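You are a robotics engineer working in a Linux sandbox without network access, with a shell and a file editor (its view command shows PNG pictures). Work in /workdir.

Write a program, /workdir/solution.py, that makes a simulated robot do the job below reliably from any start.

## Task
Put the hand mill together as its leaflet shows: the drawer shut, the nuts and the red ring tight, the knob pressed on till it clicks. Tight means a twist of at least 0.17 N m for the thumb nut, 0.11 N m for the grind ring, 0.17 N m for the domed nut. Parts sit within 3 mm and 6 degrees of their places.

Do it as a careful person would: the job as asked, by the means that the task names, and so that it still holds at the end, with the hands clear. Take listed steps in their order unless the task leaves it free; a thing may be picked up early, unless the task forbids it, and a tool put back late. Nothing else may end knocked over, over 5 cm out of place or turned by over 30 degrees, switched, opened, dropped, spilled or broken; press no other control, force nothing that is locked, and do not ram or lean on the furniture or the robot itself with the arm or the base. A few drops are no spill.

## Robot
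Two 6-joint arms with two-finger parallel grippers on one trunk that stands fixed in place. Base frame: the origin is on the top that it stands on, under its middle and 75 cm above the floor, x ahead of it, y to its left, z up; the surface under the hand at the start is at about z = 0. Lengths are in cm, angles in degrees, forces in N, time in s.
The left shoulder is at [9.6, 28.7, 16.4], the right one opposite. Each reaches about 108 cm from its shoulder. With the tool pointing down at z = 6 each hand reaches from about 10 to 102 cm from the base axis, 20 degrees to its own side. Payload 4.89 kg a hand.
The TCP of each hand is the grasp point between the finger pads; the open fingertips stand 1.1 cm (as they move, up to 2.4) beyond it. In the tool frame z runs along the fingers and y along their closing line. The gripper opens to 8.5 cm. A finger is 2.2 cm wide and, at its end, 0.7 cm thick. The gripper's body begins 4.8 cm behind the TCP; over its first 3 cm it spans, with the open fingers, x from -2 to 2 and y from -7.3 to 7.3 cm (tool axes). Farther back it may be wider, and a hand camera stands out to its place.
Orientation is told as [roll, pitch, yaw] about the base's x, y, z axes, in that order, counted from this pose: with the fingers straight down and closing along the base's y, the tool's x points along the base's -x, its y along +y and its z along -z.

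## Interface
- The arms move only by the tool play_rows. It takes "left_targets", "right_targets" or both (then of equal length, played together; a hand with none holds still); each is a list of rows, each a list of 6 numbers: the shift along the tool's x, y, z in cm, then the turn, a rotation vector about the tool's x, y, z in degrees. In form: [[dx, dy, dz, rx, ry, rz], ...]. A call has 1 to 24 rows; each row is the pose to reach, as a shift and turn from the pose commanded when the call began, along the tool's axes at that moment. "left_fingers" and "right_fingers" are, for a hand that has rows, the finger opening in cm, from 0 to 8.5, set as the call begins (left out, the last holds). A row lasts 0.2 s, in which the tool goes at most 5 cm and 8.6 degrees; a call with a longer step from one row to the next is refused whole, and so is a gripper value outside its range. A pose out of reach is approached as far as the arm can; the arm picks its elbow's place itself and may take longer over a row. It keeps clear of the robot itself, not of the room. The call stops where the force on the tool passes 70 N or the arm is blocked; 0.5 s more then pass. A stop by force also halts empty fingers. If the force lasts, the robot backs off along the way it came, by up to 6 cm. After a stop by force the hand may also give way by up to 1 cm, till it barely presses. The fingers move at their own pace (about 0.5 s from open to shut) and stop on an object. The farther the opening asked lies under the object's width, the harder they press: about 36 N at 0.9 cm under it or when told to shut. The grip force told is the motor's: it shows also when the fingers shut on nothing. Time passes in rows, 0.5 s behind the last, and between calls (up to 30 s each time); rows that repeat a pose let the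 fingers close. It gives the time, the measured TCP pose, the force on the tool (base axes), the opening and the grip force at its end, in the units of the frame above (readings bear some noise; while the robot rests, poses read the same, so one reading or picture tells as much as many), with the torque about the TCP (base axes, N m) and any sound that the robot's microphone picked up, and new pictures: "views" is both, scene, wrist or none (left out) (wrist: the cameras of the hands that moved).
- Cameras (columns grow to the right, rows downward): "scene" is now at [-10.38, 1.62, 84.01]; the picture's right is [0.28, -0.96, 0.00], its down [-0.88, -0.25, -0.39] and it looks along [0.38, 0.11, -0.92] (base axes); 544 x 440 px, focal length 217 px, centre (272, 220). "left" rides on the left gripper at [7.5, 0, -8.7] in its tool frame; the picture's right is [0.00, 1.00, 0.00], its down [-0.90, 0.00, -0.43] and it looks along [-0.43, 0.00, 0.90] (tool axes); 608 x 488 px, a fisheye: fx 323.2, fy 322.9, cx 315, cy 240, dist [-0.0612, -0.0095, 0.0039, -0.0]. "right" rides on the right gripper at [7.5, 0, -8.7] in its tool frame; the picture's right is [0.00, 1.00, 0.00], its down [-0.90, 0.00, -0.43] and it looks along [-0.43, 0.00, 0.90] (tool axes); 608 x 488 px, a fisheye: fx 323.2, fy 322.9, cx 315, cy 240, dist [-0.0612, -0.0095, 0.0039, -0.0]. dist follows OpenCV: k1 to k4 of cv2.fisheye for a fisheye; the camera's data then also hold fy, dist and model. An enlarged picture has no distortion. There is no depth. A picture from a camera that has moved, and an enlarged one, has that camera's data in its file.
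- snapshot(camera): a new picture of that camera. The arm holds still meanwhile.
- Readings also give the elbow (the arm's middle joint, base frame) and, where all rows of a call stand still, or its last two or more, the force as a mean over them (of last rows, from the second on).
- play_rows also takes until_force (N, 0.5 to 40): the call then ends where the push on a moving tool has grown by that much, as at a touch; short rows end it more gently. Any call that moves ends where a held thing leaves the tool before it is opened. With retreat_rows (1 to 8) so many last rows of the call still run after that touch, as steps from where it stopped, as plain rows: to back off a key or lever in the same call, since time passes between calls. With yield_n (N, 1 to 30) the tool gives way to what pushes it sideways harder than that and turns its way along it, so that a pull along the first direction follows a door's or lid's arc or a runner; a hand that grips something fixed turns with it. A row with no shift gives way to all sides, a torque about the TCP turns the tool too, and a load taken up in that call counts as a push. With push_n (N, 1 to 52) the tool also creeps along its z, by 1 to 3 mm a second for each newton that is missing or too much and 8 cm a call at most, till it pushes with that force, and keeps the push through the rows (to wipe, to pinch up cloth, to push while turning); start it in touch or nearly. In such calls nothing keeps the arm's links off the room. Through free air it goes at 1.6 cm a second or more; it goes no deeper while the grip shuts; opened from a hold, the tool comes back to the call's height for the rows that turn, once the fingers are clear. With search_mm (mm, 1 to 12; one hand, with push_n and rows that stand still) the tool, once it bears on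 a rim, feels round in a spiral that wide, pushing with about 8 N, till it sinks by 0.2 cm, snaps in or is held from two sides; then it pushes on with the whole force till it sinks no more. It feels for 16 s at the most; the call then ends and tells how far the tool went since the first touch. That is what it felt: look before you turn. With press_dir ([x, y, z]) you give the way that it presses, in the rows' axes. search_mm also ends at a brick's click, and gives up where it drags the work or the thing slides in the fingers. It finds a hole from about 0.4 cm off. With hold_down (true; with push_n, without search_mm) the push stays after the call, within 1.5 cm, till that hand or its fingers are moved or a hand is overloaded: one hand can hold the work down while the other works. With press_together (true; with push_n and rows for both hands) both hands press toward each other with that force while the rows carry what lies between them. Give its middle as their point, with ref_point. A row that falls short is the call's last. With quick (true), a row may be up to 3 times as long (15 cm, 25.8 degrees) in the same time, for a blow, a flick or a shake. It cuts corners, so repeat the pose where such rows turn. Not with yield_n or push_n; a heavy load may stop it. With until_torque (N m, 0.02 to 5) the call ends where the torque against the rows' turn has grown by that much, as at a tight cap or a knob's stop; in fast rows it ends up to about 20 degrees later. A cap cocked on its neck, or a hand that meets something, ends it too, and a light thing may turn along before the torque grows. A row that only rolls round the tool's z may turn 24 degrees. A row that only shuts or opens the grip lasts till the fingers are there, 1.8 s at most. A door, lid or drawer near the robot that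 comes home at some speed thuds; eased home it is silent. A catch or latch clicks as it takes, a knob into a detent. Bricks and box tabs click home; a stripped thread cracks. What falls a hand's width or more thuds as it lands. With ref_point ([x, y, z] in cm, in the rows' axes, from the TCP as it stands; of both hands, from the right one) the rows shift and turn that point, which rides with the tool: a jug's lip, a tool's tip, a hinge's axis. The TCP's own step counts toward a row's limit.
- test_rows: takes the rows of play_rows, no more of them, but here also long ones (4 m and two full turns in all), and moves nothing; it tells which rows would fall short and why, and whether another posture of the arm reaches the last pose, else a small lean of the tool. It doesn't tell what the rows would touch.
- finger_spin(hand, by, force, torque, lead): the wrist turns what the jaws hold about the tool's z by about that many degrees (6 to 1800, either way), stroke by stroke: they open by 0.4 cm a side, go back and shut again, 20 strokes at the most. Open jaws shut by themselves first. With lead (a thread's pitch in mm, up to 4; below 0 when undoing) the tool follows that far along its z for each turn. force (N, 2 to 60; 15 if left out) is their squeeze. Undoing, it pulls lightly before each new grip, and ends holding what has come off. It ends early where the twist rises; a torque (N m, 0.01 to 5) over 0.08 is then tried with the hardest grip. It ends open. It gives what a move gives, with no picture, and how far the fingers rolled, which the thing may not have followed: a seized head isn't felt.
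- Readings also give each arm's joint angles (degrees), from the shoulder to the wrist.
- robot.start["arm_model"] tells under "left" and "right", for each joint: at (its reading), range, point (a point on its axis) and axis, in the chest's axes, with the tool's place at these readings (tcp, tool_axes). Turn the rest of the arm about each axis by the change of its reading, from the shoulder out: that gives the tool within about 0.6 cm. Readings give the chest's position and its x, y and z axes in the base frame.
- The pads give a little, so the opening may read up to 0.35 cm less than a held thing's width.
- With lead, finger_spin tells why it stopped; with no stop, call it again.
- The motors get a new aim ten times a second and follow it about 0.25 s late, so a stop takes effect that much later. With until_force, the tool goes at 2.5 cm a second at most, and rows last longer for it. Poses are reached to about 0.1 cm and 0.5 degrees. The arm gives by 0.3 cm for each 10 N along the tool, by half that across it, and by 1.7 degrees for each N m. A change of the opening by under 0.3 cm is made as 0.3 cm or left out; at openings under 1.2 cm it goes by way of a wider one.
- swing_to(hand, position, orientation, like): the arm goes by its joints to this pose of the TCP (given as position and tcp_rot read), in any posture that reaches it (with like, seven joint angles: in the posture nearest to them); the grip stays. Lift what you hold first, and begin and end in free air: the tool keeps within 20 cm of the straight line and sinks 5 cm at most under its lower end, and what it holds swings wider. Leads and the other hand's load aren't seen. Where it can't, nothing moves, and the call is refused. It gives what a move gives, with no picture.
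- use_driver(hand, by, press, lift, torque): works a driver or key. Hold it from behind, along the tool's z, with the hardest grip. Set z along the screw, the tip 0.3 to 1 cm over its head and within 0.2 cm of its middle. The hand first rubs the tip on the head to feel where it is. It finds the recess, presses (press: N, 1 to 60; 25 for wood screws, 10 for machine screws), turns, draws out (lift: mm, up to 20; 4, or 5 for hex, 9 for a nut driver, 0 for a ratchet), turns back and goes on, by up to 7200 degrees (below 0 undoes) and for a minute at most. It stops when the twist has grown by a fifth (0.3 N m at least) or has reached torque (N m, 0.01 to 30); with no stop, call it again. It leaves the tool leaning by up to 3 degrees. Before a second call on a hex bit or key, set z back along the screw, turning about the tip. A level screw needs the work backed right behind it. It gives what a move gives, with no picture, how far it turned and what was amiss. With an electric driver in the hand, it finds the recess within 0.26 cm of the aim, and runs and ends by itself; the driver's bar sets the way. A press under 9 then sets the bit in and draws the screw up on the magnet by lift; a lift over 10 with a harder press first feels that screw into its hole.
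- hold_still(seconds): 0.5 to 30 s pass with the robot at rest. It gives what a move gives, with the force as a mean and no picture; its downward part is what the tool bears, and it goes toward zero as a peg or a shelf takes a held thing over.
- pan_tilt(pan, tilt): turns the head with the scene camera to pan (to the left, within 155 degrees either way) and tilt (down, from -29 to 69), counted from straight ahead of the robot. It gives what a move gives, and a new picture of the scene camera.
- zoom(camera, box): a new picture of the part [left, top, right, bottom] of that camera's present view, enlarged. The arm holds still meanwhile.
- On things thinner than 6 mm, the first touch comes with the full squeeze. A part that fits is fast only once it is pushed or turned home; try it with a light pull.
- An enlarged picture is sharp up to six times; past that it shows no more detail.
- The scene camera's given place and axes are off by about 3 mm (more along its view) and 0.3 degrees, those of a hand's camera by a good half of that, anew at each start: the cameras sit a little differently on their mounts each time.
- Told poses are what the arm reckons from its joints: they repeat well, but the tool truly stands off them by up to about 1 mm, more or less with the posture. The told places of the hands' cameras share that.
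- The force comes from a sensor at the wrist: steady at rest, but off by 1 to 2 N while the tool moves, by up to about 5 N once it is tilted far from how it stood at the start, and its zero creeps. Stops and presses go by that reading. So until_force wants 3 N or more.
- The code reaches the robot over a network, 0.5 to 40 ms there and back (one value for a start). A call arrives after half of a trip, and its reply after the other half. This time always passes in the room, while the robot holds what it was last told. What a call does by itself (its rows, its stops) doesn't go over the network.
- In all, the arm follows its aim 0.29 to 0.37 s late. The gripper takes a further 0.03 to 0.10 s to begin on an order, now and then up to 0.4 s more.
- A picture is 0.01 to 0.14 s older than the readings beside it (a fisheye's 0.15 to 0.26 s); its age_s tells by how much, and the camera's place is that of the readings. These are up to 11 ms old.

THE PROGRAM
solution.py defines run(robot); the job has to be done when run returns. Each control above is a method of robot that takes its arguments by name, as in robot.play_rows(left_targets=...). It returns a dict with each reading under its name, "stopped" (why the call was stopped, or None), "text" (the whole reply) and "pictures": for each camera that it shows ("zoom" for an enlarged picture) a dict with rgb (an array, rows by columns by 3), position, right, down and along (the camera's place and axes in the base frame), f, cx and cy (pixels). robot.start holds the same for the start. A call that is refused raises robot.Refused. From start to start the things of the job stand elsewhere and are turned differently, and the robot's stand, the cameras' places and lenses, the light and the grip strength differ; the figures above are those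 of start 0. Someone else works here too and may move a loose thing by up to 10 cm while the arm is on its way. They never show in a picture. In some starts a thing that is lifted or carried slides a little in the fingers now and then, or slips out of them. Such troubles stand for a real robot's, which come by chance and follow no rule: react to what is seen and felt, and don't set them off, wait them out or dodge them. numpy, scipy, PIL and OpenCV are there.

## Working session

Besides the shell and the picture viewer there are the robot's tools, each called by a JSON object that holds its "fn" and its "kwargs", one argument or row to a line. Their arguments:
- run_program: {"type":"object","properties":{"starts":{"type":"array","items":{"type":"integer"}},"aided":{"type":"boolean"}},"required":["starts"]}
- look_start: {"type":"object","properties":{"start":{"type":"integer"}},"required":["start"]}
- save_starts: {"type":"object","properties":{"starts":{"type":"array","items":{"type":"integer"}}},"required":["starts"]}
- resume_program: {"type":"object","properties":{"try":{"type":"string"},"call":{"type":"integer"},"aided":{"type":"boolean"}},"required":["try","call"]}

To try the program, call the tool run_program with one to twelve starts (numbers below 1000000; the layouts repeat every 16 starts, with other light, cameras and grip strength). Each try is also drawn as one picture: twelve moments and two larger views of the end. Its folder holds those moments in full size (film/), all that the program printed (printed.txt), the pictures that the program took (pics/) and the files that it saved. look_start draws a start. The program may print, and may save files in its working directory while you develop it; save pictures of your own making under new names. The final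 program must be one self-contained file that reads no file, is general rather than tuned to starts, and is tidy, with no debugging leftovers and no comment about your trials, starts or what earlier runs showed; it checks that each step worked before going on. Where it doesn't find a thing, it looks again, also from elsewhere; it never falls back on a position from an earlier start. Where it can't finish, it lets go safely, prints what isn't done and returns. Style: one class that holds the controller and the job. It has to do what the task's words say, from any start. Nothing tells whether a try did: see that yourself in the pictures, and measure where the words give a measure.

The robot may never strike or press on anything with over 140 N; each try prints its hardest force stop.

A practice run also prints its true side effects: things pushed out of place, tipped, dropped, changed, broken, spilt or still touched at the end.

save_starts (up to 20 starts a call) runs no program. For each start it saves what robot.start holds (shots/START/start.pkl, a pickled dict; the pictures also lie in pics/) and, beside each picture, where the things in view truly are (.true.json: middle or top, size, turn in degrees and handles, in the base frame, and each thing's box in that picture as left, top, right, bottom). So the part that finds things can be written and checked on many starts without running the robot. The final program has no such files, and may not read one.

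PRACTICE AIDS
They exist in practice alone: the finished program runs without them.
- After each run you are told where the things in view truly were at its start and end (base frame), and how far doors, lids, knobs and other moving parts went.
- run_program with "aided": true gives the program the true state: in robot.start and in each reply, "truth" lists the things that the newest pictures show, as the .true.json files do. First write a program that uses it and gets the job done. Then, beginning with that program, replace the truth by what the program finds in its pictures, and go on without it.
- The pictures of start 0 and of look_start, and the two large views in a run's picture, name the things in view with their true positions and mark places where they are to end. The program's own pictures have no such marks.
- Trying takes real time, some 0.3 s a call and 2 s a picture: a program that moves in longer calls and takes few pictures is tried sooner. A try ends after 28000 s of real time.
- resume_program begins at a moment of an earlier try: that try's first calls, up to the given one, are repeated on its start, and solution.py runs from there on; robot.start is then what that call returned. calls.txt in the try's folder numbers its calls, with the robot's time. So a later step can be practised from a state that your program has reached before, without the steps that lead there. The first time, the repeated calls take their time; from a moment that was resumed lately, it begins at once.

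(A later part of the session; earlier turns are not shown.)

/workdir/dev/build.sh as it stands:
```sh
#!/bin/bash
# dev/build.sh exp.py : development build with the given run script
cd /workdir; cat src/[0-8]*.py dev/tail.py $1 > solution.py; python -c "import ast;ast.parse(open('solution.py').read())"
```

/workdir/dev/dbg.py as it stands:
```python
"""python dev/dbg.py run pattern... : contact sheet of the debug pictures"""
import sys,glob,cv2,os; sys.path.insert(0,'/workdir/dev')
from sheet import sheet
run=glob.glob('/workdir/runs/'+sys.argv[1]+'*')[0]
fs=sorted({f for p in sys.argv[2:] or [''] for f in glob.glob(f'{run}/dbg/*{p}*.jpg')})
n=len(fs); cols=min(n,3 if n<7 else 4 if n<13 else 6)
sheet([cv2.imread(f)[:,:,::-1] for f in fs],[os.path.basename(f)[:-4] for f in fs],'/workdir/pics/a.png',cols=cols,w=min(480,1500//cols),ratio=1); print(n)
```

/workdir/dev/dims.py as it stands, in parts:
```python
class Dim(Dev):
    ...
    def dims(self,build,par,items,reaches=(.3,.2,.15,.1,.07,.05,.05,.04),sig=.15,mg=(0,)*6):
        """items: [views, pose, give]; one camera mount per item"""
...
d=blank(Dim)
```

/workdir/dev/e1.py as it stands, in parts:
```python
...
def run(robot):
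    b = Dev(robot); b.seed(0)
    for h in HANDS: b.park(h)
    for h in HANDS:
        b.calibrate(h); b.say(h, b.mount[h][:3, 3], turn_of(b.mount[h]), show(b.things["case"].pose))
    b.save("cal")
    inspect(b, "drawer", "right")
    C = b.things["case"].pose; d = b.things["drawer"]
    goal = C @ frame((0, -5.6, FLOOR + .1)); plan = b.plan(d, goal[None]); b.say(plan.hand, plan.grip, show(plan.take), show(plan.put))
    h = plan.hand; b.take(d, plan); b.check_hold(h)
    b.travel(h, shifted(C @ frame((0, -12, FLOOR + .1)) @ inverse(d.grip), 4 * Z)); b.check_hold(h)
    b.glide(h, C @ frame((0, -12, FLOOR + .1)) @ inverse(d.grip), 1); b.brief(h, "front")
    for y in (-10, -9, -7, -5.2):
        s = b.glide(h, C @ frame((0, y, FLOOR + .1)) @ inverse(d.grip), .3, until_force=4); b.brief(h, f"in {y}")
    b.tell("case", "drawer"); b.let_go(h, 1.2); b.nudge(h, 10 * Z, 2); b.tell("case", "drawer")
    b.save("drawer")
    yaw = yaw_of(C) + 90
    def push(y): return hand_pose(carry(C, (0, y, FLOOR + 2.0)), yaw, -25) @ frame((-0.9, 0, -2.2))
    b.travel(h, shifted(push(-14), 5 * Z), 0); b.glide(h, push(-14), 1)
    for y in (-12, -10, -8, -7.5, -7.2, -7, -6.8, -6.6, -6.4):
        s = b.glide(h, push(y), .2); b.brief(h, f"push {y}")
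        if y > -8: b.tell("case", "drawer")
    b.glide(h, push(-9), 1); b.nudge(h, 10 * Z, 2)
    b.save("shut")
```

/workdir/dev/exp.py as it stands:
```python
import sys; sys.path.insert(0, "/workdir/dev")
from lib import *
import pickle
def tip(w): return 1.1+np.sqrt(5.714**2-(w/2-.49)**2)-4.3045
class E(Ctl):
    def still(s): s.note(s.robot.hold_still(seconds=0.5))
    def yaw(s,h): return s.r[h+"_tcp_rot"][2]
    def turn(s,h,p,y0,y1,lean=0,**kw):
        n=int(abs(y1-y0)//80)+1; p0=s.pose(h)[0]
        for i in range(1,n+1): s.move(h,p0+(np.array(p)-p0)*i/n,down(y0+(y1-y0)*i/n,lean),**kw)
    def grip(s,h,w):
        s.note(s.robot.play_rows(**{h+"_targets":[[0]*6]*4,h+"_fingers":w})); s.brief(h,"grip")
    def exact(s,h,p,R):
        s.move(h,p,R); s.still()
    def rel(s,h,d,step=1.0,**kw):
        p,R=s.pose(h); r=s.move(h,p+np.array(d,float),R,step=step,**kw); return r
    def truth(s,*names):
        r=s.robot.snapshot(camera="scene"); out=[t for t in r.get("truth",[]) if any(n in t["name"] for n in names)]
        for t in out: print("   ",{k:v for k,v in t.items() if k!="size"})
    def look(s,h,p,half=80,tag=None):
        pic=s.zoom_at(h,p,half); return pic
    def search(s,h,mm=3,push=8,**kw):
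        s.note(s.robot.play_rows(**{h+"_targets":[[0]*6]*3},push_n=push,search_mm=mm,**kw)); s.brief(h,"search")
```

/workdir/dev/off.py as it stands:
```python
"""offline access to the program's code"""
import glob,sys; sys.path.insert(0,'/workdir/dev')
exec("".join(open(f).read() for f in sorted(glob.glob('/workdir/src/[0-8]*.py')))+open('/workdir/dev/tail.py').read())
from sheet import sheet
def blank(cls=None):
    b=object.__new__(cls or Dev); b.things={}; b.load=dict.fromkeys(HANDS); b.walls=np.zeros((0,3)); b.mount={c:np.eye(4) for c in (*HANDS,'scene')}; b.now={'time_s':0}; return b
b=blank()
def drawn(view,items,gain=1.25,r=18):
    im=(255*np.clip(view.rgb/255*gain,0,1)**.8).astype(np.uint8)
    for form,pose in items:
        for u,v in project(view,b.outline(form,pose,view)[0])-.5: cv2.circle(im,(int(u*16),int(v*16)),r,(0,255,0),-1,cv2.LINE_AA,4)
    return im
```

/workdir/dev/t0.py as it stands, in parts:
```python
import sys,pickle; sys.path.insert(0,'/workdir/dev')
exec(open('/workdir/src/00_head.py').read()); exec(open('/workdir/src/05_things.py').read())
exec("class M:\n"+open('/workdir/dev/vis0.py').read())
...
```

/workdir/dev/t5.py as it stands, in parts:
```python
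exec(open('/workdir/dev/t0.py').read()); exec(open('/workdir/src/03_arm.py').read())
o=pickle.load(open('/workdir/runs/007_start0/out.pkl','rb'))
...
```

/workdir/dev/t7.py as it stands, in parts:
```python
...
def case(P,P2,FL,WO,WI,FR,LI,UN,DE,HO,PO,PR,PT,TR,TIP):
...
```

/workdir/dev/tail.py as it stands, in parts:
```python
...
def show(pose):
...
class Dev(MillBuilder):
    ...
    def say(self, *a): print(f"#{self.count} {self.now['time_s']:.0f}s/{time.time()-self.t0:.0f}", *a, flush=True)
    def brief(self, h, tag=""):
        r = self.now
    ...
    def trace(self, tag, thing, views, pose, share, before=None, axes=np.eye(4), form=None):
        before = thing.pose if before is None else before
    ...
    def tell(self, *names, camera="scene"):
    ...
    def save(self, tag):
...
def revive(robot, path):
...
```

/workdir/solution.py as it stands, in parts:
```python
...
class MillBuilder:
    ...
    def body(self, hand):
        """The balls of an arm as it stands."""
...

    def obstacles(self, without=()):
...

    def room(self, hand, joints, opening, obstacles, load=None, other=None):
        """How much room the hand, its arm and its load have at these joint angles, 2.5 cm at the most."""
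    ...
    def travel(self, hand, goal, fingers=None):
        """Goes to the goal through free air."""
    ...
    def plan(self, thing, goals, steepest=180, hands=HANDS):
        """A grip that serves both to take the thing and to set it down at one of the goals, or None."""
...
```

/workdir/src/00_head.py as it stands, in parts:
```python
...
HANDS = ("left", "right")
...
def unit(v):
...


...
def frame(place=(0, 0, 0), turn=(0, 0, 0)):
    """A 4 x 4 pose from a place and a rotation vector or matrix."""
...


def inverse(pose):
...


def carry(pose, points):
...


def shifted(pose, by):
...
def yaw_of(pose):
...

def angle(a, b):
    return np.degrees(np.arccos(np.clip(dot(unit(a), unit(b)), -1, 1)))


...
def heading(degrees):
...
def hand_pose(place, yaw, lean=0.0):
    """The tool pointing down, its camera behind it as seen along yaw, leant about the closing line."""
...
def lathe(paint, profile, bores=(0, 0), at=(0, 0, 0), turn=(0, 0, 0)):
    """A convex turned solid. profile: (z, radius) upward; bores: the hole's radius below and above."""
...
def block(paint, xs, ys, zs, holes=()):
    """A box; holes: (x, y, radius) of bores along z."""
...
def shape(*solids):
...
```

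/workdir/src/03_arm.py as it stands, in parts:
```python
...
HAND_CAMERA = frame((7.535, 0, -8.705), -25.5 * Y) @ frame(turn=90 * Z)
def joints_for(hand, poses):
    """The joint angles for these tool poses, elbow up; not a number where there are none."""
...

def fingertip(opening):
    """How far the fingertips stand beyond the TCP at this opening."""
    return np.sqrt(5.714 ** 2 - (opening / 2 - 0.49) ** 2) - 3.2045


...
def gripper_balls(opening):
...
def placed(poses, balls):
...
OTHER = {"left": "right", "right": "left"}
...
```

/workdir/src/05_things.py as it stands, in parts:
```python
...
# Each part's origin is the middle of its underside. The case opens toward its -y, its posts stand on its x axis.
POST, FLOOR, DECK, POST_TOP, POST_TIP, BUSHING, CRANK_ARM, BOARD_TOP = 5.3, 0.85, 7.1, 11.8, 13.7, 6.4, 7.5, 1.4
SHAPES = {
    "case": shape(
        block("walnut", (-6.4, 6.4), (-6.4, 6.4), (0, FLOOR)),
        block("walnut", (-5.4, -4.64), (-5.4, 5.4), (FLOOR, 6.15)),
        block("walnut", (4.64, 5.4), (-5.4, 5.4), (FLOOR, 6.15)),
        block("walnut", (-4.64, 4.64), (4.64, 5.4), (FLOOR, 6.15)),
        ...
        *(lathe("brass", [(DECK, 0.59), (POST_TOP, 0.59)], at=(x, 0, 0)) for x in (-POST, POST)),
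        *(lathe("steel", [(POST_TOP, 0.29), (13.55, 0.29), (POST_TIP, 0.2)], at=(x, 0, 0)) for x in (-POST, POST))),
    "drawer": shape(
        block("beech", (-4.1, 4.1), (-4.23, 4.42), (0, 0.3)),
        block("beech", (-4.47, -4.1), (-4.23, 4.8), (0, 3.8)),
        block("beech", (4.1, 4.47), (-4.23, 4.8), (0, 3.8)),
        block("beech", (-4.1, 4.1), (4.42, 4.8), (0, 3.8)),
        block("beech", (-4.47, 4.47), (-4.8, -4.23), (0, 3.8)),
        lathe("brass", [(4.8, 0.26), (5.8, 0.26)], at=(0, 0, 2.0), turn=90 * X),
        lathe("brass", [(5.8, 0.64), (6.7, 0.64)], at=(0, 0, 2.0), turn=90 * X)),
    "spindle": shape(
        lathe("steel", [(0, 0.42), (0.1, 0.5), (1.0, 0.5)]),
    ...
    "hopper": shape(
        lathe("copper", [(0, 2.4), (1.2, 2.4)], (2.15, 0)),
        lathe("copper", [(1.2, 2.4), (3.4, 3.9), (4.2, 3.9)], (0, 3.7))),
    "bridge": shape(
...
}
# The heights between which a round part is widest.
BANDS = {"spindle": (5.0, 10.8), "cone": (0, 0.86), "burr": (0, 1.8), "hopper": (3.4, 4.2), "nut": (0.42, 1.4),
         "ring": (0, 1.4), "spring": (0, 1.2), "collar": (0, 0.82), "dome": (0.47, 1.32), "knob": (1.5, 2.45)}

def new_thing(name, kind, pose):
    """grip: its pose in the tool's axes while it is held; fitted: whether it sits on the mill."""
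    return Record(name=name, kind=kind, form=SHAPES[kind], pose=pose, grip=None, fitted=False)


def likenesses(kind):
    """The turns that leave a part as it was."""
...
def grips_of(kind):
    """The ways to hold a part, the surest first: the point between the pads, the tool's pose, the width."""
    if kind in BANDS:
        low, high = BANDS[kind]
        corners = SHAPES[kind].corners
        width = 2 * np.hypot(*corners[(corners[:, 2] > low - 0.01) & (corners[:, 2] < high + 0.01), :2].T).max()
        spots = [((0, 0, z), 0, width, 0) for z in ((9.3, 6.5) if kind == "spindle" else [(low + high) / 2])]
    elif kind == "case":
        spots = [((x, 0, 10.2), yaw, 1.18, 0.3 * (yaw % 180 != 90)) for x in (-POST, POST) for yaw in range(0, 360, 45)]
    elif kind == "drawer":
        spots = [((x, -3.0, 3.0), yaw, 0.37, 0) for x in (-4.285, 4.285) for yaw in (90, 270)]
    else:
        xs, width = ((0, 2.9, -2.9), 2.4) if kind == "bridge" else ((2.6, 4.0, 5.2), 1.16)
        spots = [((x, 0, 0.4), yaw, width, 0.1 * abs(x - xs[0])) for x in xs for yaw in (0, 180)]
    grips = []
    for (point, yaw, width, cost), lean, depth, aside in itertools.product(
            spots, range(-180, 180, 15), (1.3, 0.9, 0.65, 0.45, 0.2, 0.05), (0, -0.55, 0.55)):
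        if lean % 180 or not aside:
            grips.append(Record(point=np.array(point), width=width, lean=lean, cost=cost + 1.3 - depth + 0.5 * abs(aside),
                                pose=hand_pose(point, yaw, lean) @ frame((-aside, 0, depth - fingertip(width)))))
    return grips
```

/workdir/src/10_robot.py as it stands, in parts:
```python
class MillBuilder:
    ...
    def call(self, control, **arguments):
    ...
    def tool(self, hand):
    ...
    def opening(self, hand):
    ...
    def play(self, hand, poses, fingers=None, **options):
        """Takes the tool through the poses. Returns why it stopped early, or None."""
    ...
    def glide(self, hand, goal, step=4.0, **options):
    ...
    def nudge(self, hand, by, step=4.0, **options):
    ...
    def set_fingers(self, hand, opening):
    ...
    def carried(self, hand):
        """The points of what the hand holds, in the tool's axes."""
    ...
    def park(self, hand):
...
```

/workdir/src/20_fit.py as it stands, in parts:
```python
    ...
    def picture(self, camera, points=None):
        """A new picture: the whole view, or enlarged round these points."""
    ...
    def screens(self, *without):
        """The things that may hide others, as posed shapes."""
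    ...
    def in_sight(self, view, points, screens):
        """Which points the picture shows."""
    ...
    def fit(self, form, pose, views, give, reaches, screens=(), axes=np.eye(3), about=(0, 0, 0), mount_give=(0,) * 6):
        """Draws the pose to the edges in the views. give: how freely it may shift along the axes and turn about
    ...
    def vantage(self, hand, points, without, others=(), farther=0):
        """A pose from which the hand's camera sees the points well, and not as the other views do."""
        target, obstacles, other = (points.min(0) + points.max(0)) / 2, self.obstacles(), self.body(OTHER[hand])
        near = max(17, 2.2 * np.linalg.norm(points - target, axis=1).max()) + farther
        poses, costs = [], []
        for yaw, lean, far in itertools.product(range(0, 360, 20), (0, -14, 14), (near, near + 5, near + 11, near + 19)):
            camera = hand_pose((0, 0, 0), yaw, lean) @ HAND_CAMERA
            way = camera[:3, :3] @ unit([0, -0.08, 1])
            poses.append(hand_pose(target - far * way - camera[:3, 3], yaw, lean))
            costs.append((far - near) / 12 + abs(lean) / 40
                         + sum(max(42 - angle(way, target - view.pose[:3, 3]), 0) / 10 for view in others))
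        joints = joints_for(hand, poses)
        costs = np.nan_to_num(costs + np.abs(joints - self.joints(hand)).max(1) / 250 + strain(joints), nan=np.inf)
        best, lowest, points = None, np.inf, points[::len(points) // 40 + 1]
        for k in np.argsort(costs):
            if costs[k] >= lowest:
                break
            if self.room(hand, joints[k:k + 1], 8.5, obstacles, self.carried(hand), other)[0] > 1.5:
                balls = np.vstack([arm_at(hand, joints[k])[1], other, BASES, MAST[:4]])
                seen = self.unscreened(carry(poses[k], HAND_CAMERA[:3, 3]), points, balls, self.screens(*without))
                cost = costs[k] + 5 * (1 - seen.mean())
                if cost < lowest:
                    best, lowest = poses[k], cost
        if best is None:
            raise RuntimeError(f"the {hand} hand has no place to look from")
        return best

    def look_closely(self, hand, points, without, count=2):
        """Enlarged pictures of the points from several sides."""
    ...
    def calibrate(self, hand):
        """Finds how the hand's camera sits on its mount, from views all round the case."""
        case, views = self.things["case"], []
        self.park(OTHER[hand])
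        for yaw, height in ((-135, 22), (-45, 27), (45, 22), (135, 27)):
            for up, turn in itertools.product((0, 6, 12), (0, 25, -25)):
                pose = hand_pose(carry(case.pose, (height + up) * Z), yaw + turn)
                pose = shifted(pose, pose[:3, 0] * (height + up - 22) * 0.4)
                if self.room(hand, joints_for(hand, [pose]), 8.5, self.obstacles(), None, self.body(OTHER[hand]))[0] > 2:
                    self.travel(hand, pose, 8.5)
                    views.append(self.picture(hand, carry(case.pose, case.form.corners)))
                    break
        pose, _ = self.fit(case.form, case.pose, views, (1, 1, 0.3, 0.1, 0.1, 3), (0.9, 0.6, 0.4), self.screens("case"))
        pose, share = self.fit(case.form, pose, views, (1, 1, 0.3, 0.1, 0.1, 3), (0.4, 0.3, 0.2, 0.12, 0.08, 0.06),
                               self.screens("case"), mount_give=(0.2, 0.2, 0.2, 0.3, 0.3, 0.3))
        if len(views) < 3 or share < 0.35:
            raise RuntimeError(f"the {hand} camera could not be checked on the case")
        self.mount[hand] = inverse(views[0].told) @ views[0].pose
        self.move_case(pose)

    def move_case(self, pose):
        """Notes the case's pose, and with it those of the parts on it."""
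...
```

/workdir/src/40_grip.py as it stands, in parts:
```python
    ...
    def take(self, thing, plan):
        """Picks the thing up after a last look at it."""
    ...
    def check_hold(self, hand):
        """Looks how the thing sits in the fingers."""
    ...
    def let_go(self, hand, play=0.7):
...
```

View /workdir/pics/a.png

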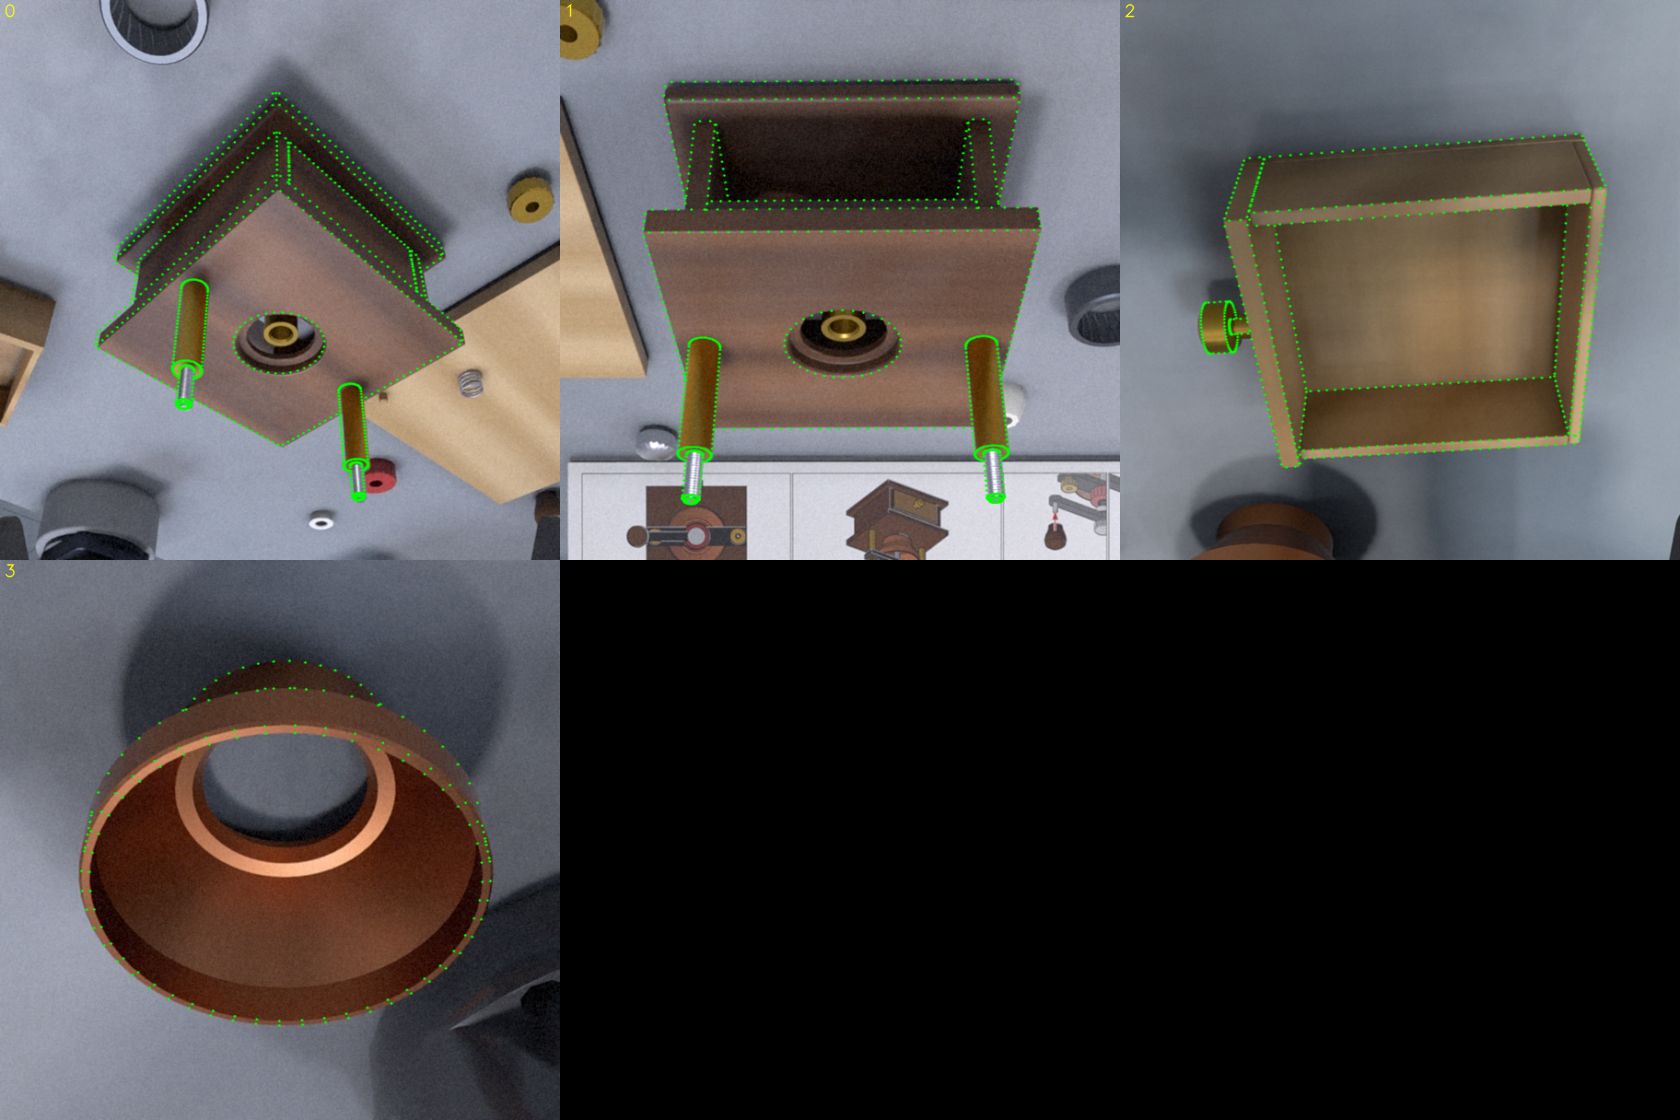

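```bash
cd /workdir && python - <<'EOF'
s=open('src/05_things.py').read()
s=s.replace("5.3, 0.85, 7.1, 11.8, 13.7, 6.4","5.3, 0.9, 7.2, 11.9, 13.72, 6.4").replace("6.15","6.2").replace("(4.8, 6.2)","(4.85, 6.2)").replace("2.22)","2.24)").replace("0.59","0.6").replace("13.55, 0.29","13.6, 0.29").replace("4.64","4.63")
a=s.index('    "drawer"'); e=s.index('    "spindle": shape')
s=s[:a]+'''    "drawer": shape(
        block("beech", (-4.13, 4.13), (-4.27, 4.5), (0, 0.42)),
        block("beech", (-4.51, -4.13), (-4.27, 4.85), (0, 3.42)),
        block("beech", (4.13, 4.51), (-4.27, 4.85), (0, 3.42)),
        block("beech", (-4.13, 4.13), (4.5, 4.85), (0, 3.42)),
        block("beech", (-4.51, 4.51), (-4.85, -4.27), (0, 3.78)),
        lathe("brass", [(4.85, 0.24), (5.9, 0.24)], at=(0, 0, 2.02), turn=90 * X),
        lathe("brass", [(5.9, 0.79), (6.65, 0.79)], at=(0, 0, 2.02), turn=90 * X)),
'''+s[e:]
s=s.replace('[(0, 2.4), (1.2, 2.4)], (2.15, 0)','[(0, 2.45), (1.0, 2.45)], (2.15, 0)').replace('[(1.2, 2.4), (3.4, 3.9), (4.2, 3.9)], (0, 3.7)','[(1.0, 2.4), (3.2, 3.88), (4.2, 3.88)], (0, 3.7)').replace('"hopper": (3.4, 4.2)','"hopper": (3.2, 4.2)')
s=s.replace("((x, -3.0, 3.0), yaw, 0.37, 0) for x in (-4.285, 4.285)","((x, -2.8, 2.8), yaw, 0.38, 0) for x in (-4.32, 4.32)")
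open('src/05_things.py','w').write(s)
s=open('src/20_fit.py').read()
a=s.index('        for yaw, height in ((-135'); e=s.index('        if len(views) < 3')
s=s[:a]+'''        for yaw, lean in ((-140, -18), (-70, 5), (0, -25), (70, 0), (140, -18)):
            for far, less, turn in itertools.product((24, 31), (1, 0.4, -0.3), (0, 20, -20)):
                pose = looking_at(carry(case.pose, DECK * Z), far, yaw + turn, lean * less)
                if self.room(hand, joints_for(hand, [pose]), 8.5, self.obstacles(), None, self.body(OTHER[hand]))[0] > 1.5:
                    self.travel(hand, pose, 8.5)
                    views.append(self.picture(hand, carry(case.pose, case.form.corners)))
                    break
        give = (1, 1, 0.03, 0.05, 0.05, 3)
        pose, _ = self.fit(case.form, case.pose, views, give, (0.9, 0.6, 0.4), self.screens("case"))
        pose, share = self.fit(case.form, flat(pose), views, give, (0.4, 0.3, 0.2, 0.15, 0.1, 0.08, 0.06),
                               self.screens("case"), mount_give=(0.2, 0.2, 0.2, 0.25, 0.25, 0.25))
        self.trace("calibrated", case, views, pose, share)
'''+s[e:]
s=s.replace('''            camera = hand_pose((0, 0, 0), yaw, lean) @ HAND_CAMERA
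            way = camera[:3, :3] @ unit([0, -0.08, 1])
            poses.append(hand_pose(target - far * way - camera[:3, 3], yaw, lean))
''','''            poses.append(looking_at(target, far, yaw, lean))
            way = target - carry(poses[-1], HAND_CAMERA[:3, 3])
''')
open('src/20_fit.py','w').write(s)
s=open('src/03_arm.py').read()
s=s.replace('''def fingertip(''','''def looking_at(target, far, yaw, lean):
    """The tool's pose that has the target so far off in the middle of its camera's view."""
    return hand_pose(target, yaw, lean) @ frame(-carry(HAND_CAMERA, far * unit([0, -0.08, 1])))


def fingertip(''')
open('src/03_arm.py','w').write(s)
s=open('src/00_head.py').read()
s=s.replace('''def angle(''','''def flat(pose, height=0.0):
    """The pose set level at this height."""
    return frame((*pose[:2, 3], height), yaw_of(pose) * Z)


def angle(''')
open('src/00_head.py','w').write(s)
s=open('dev/e1.py').read()
s=s.replace("b.say(plan.hand, plan.grip, show","b.say(plan.hand, plan.grip.lean, plan.grip.cost, show")
open('dev/e1.py','w').write(s)
EOF
dev/build.sh dev/e1.py
```

```text
(no output)
```

{"fn": "run_program", "kwargs": {
  "starts": [0],
  "aided": true
}}

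```text
start 0: the program ran to its end; ended at 153 s after 73 calls; force stops 2, the hardest at 70 N; side effects: none; picture: runs/013_start0/film.png
truly, at the start (base frame, cm): mill case middle [32.0, 9.6, 6.9], turned -90.0 degrees; grounds drawer middle [14.9, 19.7, 1.9], turned 104.0 degrees; mill spindle middle [40.3, -19.5, 6.8], turned -90.0 degrees; cone burr middle [47.2, 18.5, 0.9], turned -140.0 degrees; ring burr middle [37.9, 22.3, 0.9], turned 6.0 degrees; bean hopper middle [17.6, 33.6, 2.1], turned 178.0 degrees; bearing bridge middle [30.9, 36.1, 0.9], turned 14.0 degrees; mill spring middle [33.9, -5.8, 2.0], turned 103.0 degrees; mill crank middle [46.4, -14.7, 1.1], turned 82.0 degrees; thumb nut middle [43.5, 3.4, 0.7], turned 156.0 degrees; grind ring middle [21.1, -12.1, 0.7], turned -67.0 degrees; domed nut middle [51.6, -1.8, 0.9], turned 15.0 degrees; crank knob middle [28.8, -26.1, 1.5], turned 108.0 degrees; dispenser tap leaflet middle [64.2, -50.0, 13.3], turned -90.0 degrees; hand mill leaflet middle [64.2, 13.0, 13.3], turned -90.0 degrees; pizza box lid flap middle [38.5, 58.5, 0.2], turned to 0.0 degrees (shut 90.0, open 0.0)
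truly, at the end (base frame, cm): mill case middle [33.6, 9.4, 6.9], turned -90.0 degrees; grounds drawer middle [32.4, 9.4, 2.9], turned -90.0 degrees; mill spindle middle [40.3, -19.5, 6.8], turned -90.0 degrees; cone burr middle [47.2, 18.5, 0.9], turned -140.0 degrees; ring burr middle [37.9, 22.3, 0.9], turned 6.0 degrees; bean hopper middle [17.6, 33.6, 2.1], turned 178.0 degrees; bearing bridge middle [30.9, 36.1, 0.9], turned 14.0 degrees; mill spring middle [33.9, -5.8, 2.0], turned 103.0 degrees; spring collar middle [12.6, -14.9, 0.4], turned -154.0 degrees; mill crank middle [46.4, -14.7, 1.1], turned 82.0 degrees; thumb nut middle [43.5, 3.4, 0.7], turned 156.0 degrees; thumb nut middle [22.7, 0.6, 0.7], turned 12.0 degrees; grind ring middle [21.1, -12.1, 0.7], turned -67.0 degrees; domed nut middle [51.6, -1.8, 0.9], turned 15.0 degrees; crank knob middle [28.8, -26.1, 1.5], turned 108.0 degrees; mill parts board middle [34.8, -11.5, 1.1], turned -90.0 degrees
truly, parts that move: pizza box lid flap turns from 90 (shut) to 0 (open) degrees: 0 at the start, 0 to 0 on the way, 0 at the end
[-0.3, -24.9, 0.8] F [-1.0, -0.9, 1.1] T [0.1, -0.01, 0.03] o 0.0 25.9
#58 138s/65 push -10 [21.9, 9.56, 5.33] [-0.3, -24.9, 0.8] F [-0.8, -0.6, 0.6] T [0.02, -0.01, 0.0] o 0.0 25.9
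#59 141s/66 push -8 [23.8, 9.52, 5.49] [-0.1, -25.2, 0.7] F [-6.4, 0.4, 5.1] T [0.0, -0.06, -0.02] o 0.0 24.9
#60 143s/67 push -7.5 [24.22, 9.51, 5.62] [-0.2, -25.2, 0.7] F [-9.5, 0.1, 10.8] T [0.13, 0.02, 0.05] o 0.0 26.3
     truth case [32.7, 9.5, 6.9] -89.0 0 [0.0, 13.7]
     truth drawer [31.5, 9.5, 2.9] -89.0 0 [1.0, 4.8]
  STOP 62 play_rows stopped in row 3 (left hand): the force on the tool passed its limit at 70 N (the readings are from after the stop); the commanded pose is now the measured one
#62 144s/68 push -7.2 [24.47, 9.44, 5.7] [0.1, -25.2, 0.7] F [-0.8, -0.6, 1.3] T [0.06, -0.05, 0.0] o 0.0 28.4 stops so far: 1, the hardest at 70 N stopped in row 3 (left hand): the force on the tool passed its limit at 70 N (the readings are from after the stop); the commanded pose is now the measured one
     truth case [32.8, 9.5, 6.9] -89.0 0 [0.0, 13.7]
     truth drawer [31.6, 9.5, 2.9] -89.0 0 [1.0, 4.8]
#64 145s/69 push -7 [24.67, 9.48, 5.69] [-0.2, -25.2, 0.7] F [-9.8, -0.6, 12.3] T [0.05, 0.05, -0.01] o 0.0 25.8 stops so far: 1, the hardest at 70 N
     truth case [32.9, 9.5, 6.9] -89.0 0 [0.0, 13.7]
     truth drawer [31.7, 9.5, 2.9] -89.0 0 [1.0, 4.8]
#66 147s/70 push -6.8 [24.95, 9.56, 5.71] [-0.3, -25.3, 0.7] F [-12.6, 0.2, 17.8] T [0.0, 0.0, -0.03] o 0.0 25.7 stops so far: 1, the hardest at 70 N
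     truth case [33.1, 9.4, 6.9] -90.0 0 [0.0, 13.7]
     truth drawer [31.9, 9.5, 2.9] -90.0 0 [1.0, 4.8]
#68 148s/72 push -6.6 [25.05, 9.57, 5.73] [-0.4, -25.2, 0.7] F [-16.5, 0.0, 20.4] T [-0.03, 0.01, -0.02] o 0.0 25.8 stops so far: 1, the hardest at 70 N
     truth case [33.2, 9.4, 6.9] -90.0 0 [0.0, 13.7]
     truth drawer [32.0, 9.5, 2.9] -90.0 0 [1.0, 4.8]
  STOP 70 play_rows stopped in row 5 (left hand): the force on the tool passed its limit at 70 N (the readings are from after the stop); the commanded pose is now the measured one
#70 150s/73 push -6.4 [25.24, 9.59, 5.73] [0.1, -24.9, 0.1] F [-0.5, -0.2, 0.2] T [0.03, -0.01, 0.0] o 0.0 29.2 stops so far: 2, the hardest at 70 N stopped in row 5 (left hand): the force on the tool passed its limit at 70 N (the readings are from after the stop); the commanded pose is now the measured one
     truth case [33.6, 9.4, 6.9] -90.0 0 [0.0, 13.7]
     truth drawer [32.4, 9.4, 2.9] -90.0 0 [1.0, 4.8]
#73 153s/74 SAVED shut
```

```bash
cd /workdir && cut -c1-220 runs/013_start0/printed.txt | head -24
```

```text
#13 30s/13 calibrated case [31.97 9.63 0.04 y-89.5 t0.0] share 0.67 moved [-0.03  0.03  0.04] [0.   0.04 0.52]
#13 30s/13 left [-0.04  0.13  0.18] [0.27 0.03 0.04] [31.97 9.63 0.04 y-89.5 t0.0]
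#27 71s/28 calibrated case [32.05 9.64 0.02 y-89.5 t0.1] share 0.68 moved [ 0.08  0.   -0.02] [ 0.06 -0.03 -0.02]
#27 71s/28 right [-0.04 -0.17 -0.02] [ 0.21 -0.01  0.12] [32.05 9.64 0.02 y-89.5 t0.1]
#27 71s/28 SAVED cal
#31 80s/33 inspect drawer [14.00 19.55 -0.04 y104.4 t0.2] share 0.75 moved [-0.02  0.07 -0.04] [ 0.19 -0.08  0.37]
#31 80s/36 left 0 0.65 [17.78 16.05 4.61 y14.4 t179.8] [23.62 13.88 5.68 y-179.5 t179.9]
#36 99s/43 last look drawer [13.83 19.47 -0.04 y104.3 t0.2] share 0.75 moved [-0.17 -0.08 -0.  ] [ 0.02 -0.02 -0.07]
#42 108s/48 in hand drawer [13.88 19.53 6.50 y104.0 t0.3] share 0.74 moved [ 0.08 -0.02 -0.04] [ 0.16 -0.18  0.1 ]
#45 115s/53 in hand drawer [19.98 9.51 5.02 y-89.6 t0.3] share 0.70 moved [-0.02  0.01  0.  ] [-0.13 -0.29  0.03]
#46 116s/53 front [17.31, 13.81, 5.72] [0.1, 0.3, 1.0] F [0.2, -0.3, -0.5] T [0.07, 0.05, 0.01] o 0.4 31.8
#47 118s/54 in -10 [18.15, 13.82, 5.68] [0.2, 0.5, 0.7] F [-0.4, 0.7, -0.5] T [-0.07, -0.02, 0.01] o 0.4 32.1 stopped in row 5 (left hand): the force on the tool changed by as much as was asked; the commanded pose now li
#48 120s/56 in -9 [20.3, 13.83, 5.7] [0.2, 0.5, 0.7] F [-0.4, 0.5, -0.9] T [-0.06, -0.04, -0.02] o 0.4 32.5
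#49 123s/57 in -7 [22.22, 13.87, 5.69] [0.2, 0.5, 0.7] F [-0.2, 0.1, -0.8] T [0.01, -0.01, 0.0] o 0.4 32.0
#50 125s/59 in -5.2 [24.08, 13.86, 5.69] [0.2, 0.5, 0.7] F [-0.5, -0.6, -0.8] T [0.1, -0.05, 0.0] o 0.4 32.6
     truth case [32.2, 9.6, 6.9] -90.0 0 [0.0, 13.7]
     truth drawer [25.8, 9.5, 2.9] -89.0 0 [1.0, 4.9]
     truth case [32.2, 9.6, 6.9] -90.0 0 [0.0, 13.7]
     truth drawer [25.8, 9.5, 2.9] -89.0 0 [1.0, 4.8]
#54 128s/60 SAVED drawer
#57 135s/63 push -12 [19.92, 9.55, 5.3] [-0.3, -24.9, 0.8] F [-1.0, -0.9, 1.1] T [0.1, -0.01, 0.03] o 0.0 25.9
#58 138s/65 push -10 [21.9, 9.56, 5.33] [-0.3, -24.9, 0.8] F [-0.8, -0.6, 0.6] T [0.02, -0.01, 0.0] o 0.0 25.9
#59 141s/66 push -8 [23.8, 9.52, 5.49] [-0.1, -25.2, 0.7] F [-6.4, 0.4, 5.1] T [0.0, -0.06, -0.02] o 0.0 24.9
#60 143s/67 push -7.5 [24.22, 9.51, 5.62] [-0.2, -25.2, 0.7] F [-9.5, 0.1, 10.8] T [0.13, 0.02, 0.05] o 0.0 26.3
```

```bash
cd /workdir && sed -i 's/5.3, 0.9, 7.2, 11.9/5.3, 0.98, 7.2, 11.9/; s/(4.85, 6.2)/(4.9, 6.2)/' src/05_things.py
cat > src/50_mount.py <<'EOF'
    # ---------------------------------------------------------------- bringing parts to the mill
    def find_mill(self, hand, near, key):
        """Looks at the mill from about this tool pose, so that the key point shows, and corrects the mill's pose."""
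        case, load = self.things["case"], self.load[hand]
        marks = np.vstack([key + 0.7 * heading(np.arange(0, 360, 45)),
                           carry(case.pose, [(x, y, DECK) for x in (-6.4, 0, 6.4) for y in (-6.4, 0, 6.4)]),
                           carry(case.pose, [(x, 0, POST_TIP) for x in (-POST, POST)])])
        obstacles, other, best, lowest = self.obstacles(), self.body(OTHER[hand]), None, np.inf
        for up, back in itertools.product((0, 3, 6, 10), (0, 3, 6, 9, -3, -6, -9)):
            pose = shifted(near, up * Z - back * unit(near[:3, 0] * [1, 1, 0]))
            view = Record(**{**vars(self.lens[hand]), "pose": pose @ HAND_CAMERA})
            view.balls = placed(pose, gripper_balls(round(self.opening(hand), 1))[:-8])
            seen = self.in_sight(view, marks, [(load.form, pose @ load.grip, 0.3)] if load else [])
            cost = 3 * (1 - seen[:8].mean()) + 2 * (1 - seen[8:].mean()) + (up + abs(back)) / 25
            if cost < lowest and self.room(hand, joints_for(hand, [pose]), self.opening(hand), obstacles,
                                           self.carried(hand), other)[0] > 0.8:
                best, lowest = pose, cost
        if best is None:
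            raise RuntimeError(f"the {hand} hand has no place to see the mill from")
        self.travel(hand, best)
        view = self.picture(hand, marks)
        pose, share = self.fit(case.form, case.pose, [view], (0.5, 0.5, 0.03, 0.03, 0.03, 2),
                               (0.6, 0.35, 0.2, 0.12, 0.08, 0.06), self.screens("case"))
        self.trace("mill", case, [view], pose, share)
        if share < 0.25:
            raise RuntimeError("the mill is not where it was")
        self.move_case(pose)
        spindle = self.things["spindle"]
        if spindle.fitted:
            pose, share = self.fit(spindle.form, spindle.pose, [view], (0.03, 0.03, 0.02, 1.5, 1.5, 0),
                                   (0.6, 0.4, 0.25, 0.15, 0.08, 0.06), self.screens("spindle"), about=0.5 * Z)
            self.trace("tip", spindle, [view], pose, share)
            spindle.pose = pose
        return view

    def lower(self, hand, goal, step=0.15):
        """Takes the held part toward the goal till it meets something. Returns how far it stays above it."""
        thing = self.load[hand]
        self.glide(hand, goal @ inverse(thing.grip), step, until_force=4)
        return (self.tool(hand) @ thing.grip)[2, 3] - goal[2, 3]

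    def feel(self, hand, push=8, width=3):
        """Lets the held part feel round for its hole."""
        self.play(hand, [self.aim[hand]] * 2, push_n=push, search_mm=width,
                  press_dir=[float(v) for v in -self.aim[hand][2, :3]])

EOF
cat > dev/common.py <<'EOF'
def inspect(b, name, hand=None):
    t = b.things[name]; hand = hand or ("left" if t.pose[1, 3] > 5 else "right"); b.park(OTHER[hand])
    views = b.look_closely(hand, carry(t.pose, t.form.corners), [name])
    pose, share = b.fit(t.form, t.pose, views, (.5, .5, .1, .3, .3, 0 if t.kind in BANDS else 3), (.4, .25, .15, .08, .06), b.screens(name))
    b.trace("inspect", t, views, pose, share); t.pose = flat(pose, t.pose[2, 3])
def fetch(b, name, seat, entry, steepest=180, tipz=None, hands=HANDS):
    """returns hand and the part's pose (in case axes) for its seat"""
    t = b.things[name]; inspect(b, name); C = b.things["case"].pose
    plan = b.plan(t, C @ seat @ likenesses(t.kind), steepest, hands); h = plan.hand
    b.say("plan", name, h, "lean", plan.grip.lean, "cost", plan.grip.cost, show(plan.take), show(plan.put))
    seat = inverse(C) @ plan.put @ inverse(plan.grip.pose)
    b.take(t, plan); b.check_hold(h); b.brief(h, "held")
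    b.find_mill(h, shifted(plan.put, (entry - seat[2, 3] + 2) * Z), carry(C, (*seat[:2, 3], entry))); b.check_hold(h)
    return h, b.things["case"].pose @ seat
def down_on(b, h, goal, entry, on_spindle, below=.4):
    t = b.load[h]; top = shifted(goal, (entry + .4 - goal[2, 3]) * Z)
    if on_spindle: top[:2, 3] = carry(b.things["spindle"].pose, 12.8 * Z)[:2]
    b.travel(h, shifted(top, 1 * Z) @ inverse(t.grip)); b.glide(h, top @ inverse(t.grip), .5)
    left = b.lower(h, shifted(goal, -below * Z), .2) - below; b.call("hold_still", seconds=.5); b.brief(h, f"lowered {t.name} {left:.2f} z={(b.tool(h) @ t.grip)[2, 3]:.2f}")
    return left
def release(b, h, up=13):
    t = b.load[h]; b.let_go(h); t.fitted = True; b.nudge(h, up * Z, 1.5); b.set_fingers(h, 8.5); b.tell(t.kind, "case", "spindle", camera=h)
EOF
cat dev/common.py > dev/e3.py; cat >> dev/e3.py <<'EOF'
def run(robot):
    b = revive(robot, "013_start0/state_drawer.pkl"); h = "left"; b.things["drawer"].fitted = True
    for t in b.things.values(): t.form = SHAPES[t.kind]
    b.find_mill(h, hand_pose((28, 9.6, 22), 0), carry(b.things["case"].pose, DECK * Z))
    C = b.things["case"].pose; yaw = yaw_of(C) + 90
    def push(y): return hand_pose(carry(C, (0, y, FLOOR + 1.8)), yaw, -20) @ frame((1.05, 0, -2.3))
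    b.travel(h, shifted(push(-14), 5 * Z), 0); b.glide(h, push(-14), 1)
    for y in (-8, -7.5, -7.2, -7, -6.8, -6.6):
        s = b.glide(h, push(y), .2, until_force=6); b.brief(h, f"push {y}")
        b.tell("case", "drawer")
    b.glide(h, push(-9), 1); b.nudge(h, 10 * Z, 2); b.things["drawer"].pose = C @ frame((0, -.28, FLOOR))
    b.save("shut")
    for name, z, entry, sp in (("spindle", 5.4, 6.4, 0), ("cone", 6.6, 18.2, 1), ("burr", 6.7, 18.2, 1), ("hopper", 7.2, 18.2, 1), ("bridge", 11.9, 18.2, 1)):
        h, goal = fetch(b, name, frame(z * Z + (name == "cone") * .5 * Z), entry)
        left = down_on(b, h, goal, entry, sp)
        if left > .3: b.feel(h); b.brief(h, "felt"); b.lower(h, shifted(goal, -.4 * Z)); b.brief(h, "again")
        release(b, h); b.things[name].pose = flat(goal, z); b.save(name)
EOF
dev/build.sh dev/e3.py; sed -n 54p runs/013_start0/calls.txt
```

```text
54 128.3 s snapshot
```

{"fn": "resume_program", "kwargs": {
  "try": "013_start0",
  "call": 54,
  "aided": true
}}

```text
start 0: the program crashed; ended at 164 s after 24 calls; force stops 0; side effects: none; picture: runs/014_start0/film.png
truly, at the start (base frame, cm): mill case middle [32.0, 9.6, 6.9], turned -90.0 degrees; grounds drawer middle [14.9, 19.7, 1.9], turned 104.0 degrees; mill spindle middle [40.3, -19.5, 6.8], turned -90.0 degrees; cone burr middle [47.2, 18.5, 0.9], turned -140.0 degrees; ring burr middle [37.9, 22.3, 0.9], turned 6.0 degrees; bean hopper middle [17.6, 33.6, 2.1], turned 178.0 degrees; bearing bridge middle [30.9, 36.1, 0.9], turned 14.0 degrees; mill spring middle [33.9, -5.8, 2.0], turned 103.0 degrees; mill crank middle [46.4, -14.7, 1.1], turned 82.0 degrees; thumb nut middle [43.5, 3.4, 0.7], turned 156.0 degrees; grind ring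 middle [21.1, -12.1, 0.7], turned -67.0 degrees; domed nut middle [51.6, -1.8, 0.9], turned 15.0 degrees; crank knob middle [28.8, -26.1, 1.5], turned 108.0 degrees; dispenser tap leaflet middle [64.2, -50.0, 13.3], turned -90.0 degrees; hand mill leaflet middle [64.2, 13.0, 13.3], turned -90.0 degrees; pizza box lid flap middle [38.5, 58.5, 0.2], turned to 0.0 degrees (shut 90.0, open 0.0)
truly, at the end (base frame, cm): mill case middle [32.7, 9.6, 6.9], turned -90.0 degrees; grounds drawer middle [31.5, 9.5, 2.9], turned -90.0 degrees; mill spindle middle [40.3, -19.5, 6.8], turned -90.0 degrees; cone burr middle [47.2, 18.5, 0.9], turned -140.0 degrees; ring burr middle [37.9, 22.3, 0.9], turned 6.0 degrees; bean hopper middle [17.6, 33.6, 2.1], turned 178.0 degrees; bearing bridge middle [30.9, 36.1, 0.9], turned 14.0 degrees; mill spring middle [33.9, -5.8, 2.0], turned 103.0 degrees; spring collar middle [12.6, -14.9, 0.4], turned -154.0 degrees; mill crank middle [46.4, -14.7, 1.1], turned 82.0 degrees; thumb nut middle [43.5, 3.4, 0.7], turned 156.0 degrees; grind ring middle [21.1, -12.1, 0.7], turned -67.0 degrees; domed nut middle [51.6, -1.8, 0.9], turned 15.0 degrees; crank knob middle [28.8, -26.1, 1.5], turned 108.0 degrees; mill parts board middle [34.8, -11.5, 1.1], turned -90.0 degrees; tap bonnet middle [32.0, -55.0, 2.4], turned -90.0 degrees
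truly, parts that move: pizza box lid flap turns from 90 (shut) to 0 (open) degrees: 0 at the start, 0 to 0 on the way, 0 at the end
0.0 0 [1.0, 4.8]
#62 143s/41 push -7.5 [22.96, 9.63, 4.64] [0.1, -19.9, -0.1] F [-0.7, -0.2, 0.1] T [0.02, -0.02, -0.02] o 0.0 26.1
     truth case [32.2, 9.6, 6.9] -90.0 0 [0.0, 13.7]
     truth drawer [30.6, 9.5, 2.9] -90.0 0 [1.0, 4.8]
#64 144s/42 push -7.2 [23.29, 9.63, 4.62] [0.2, -19.9, -0.1] F [-1.1, 0.0, 0.0] T [-0.01, -0.06, 0.0] o 0.0 26.4
     truth case [32.2, 9.6, 6.9] -90.0 0 [0.0, 13.7]
     truth drawer [30.9, 9.5, 2.9] -90.0 0 [1.0, 4.8]
#66 146s/43 push -7 [23.44, 9.64, 4.63] [-0.5, -19.8, 0.0] F [-5.0, -1.1, 0.5] T [0.01, 0.0, -0.02] o 0.0 25.7
     truth case [32.2, 9.6, 6.9] -90.0 0 [0.0, 13.7]
     truth drawer [31.0, 9.5, 2.9] -90.0 0 [1.0, 4.8]
#68 147s/43 push -6.8 [23.64, 9.62, 4.62] [-0.4, -19.8, 0.0] F [-4.8, -0.4, 0.5] T [0.05, -0.02, 0.01] o 0.0 25.9
     truth case [32.5, 9.6, 6.9] -90.0 0 [0.0, 13.7]
     truth drawer [31.3, 9.5, 2.9] -90.0 0 [1.0, 4.8]
#70 148s/44 push -6.6 [23.88, 9.64, 4.6] [0.4, -19.9, -0.3] F [-4.6, 0.0, 0.3] T [0.03, 0.02, 0.01] o 0.0 26.0
     truth case [32.7, 9.6, 6.9] -90.0 0 [0.0, 13.7]
     truth drawer [31.5, 9.5, 2.9] -90.0 0 [1.0, 4.8]
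#73 152s/46 SAVED shut
#78 164s/51 inspect spindle [40.38 -19.48 0.44 y-90.0 t0.0] share 0.72 moved [0.08 0.02 0.04] [-0.   -0.04  0.  ]
Traceback (most recent call last):
  File "solution.py", line 1022, in run
    h, goal = fetch(b, name, frame(z * Z + (name == "cone") * .5 * Z), entry)
              ~~~~~^^^^^^^^^^^^^^^^^^^^^^^^^^^^^^^^^^^^^^^^^^^^^^^^^^^^^^^^^^
  File "solution.py", line 995, in fetch
    plan = b.plan(t, C @ seat @ likenesses(t.kind), steepest, hands); h = plan.hand
  File "solution.py", line 806, in plan
    for grip in grips_of(thing.kind):
                ~~~~~~~~^^^^^^^^^^^^
  File "solution.py", line 427, in grips_of
    width = 2 * np.hypot(*corners[(corners[:, 2] > low - 0.01) & (corners[:, 2] < high + 0.01), :2].T).max()
                ~~~~~~~~~~~~~~~~~~~~~~~~~~~~~~~~~~~~~~~~~~~~~~~~~~~~~~~~~~~~~~~~~~~~~~~~~~~~~~~~~~~~~~~~~~^^
ValueError: zero-size array to reduction operation maximum which has no identity
```

```bash
cd /workdir && python - <<'EOF'
s=open('src/05_things.py').read()
a=s.index('# The heights between'); e=s.index('def new_thing')
s=s[:a]+'''# Where the fingers hold a round part: the height, and the width there.
BANDS = {"spindle": (9.3, 1.0), "cone": (0.45, 2.75), "burr": (0.9, 4.2), "hopper": (3.7, 7.8), "nut": (0.9, 2.2),
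         "ring": (0.7, 3.4), "spring": (0.6, 1.5), "collar": (0.42, 2.2), "dome": (0.9, 2.35), "knob": (2.0, 2.75)}


'''+s[e:]
a=s.index('        low, high = BANDS'); e=s.index('    elif kind == "case"')
s=s[:a]+'''        height, width = BANDS[kind]
        spots = [((0, 0, z), 0, width, 0) for z in ((height, 6.5) if kind == "spindle" else [height])]
'''+s[e:]
open('src/05_things.py','w').write(s)
s=open('dev/e3.py').read()
a=s.index('def run'); e=s.index('    for name, z, entry')
open('dev/e3.py','w').write(s[:a]+'''def run(robot):
    b = revive(robot, "014_start0/state_shut.pkl"); b.move_case(shifted(b.things["case"].pose,.5*X))
'''+s[e:])
EOF
dev/build.sh dev/e3.py; tail -7 runs/014_start0/calls.txt
```

```text
72 149.7 s play_rows
73 151.5 s play_rows
74 156.6 s play_rows
75 159.5 s play_rows
76 159.6 s zoom
77 164.2 s play_rows
78 164.2 s zoom
```

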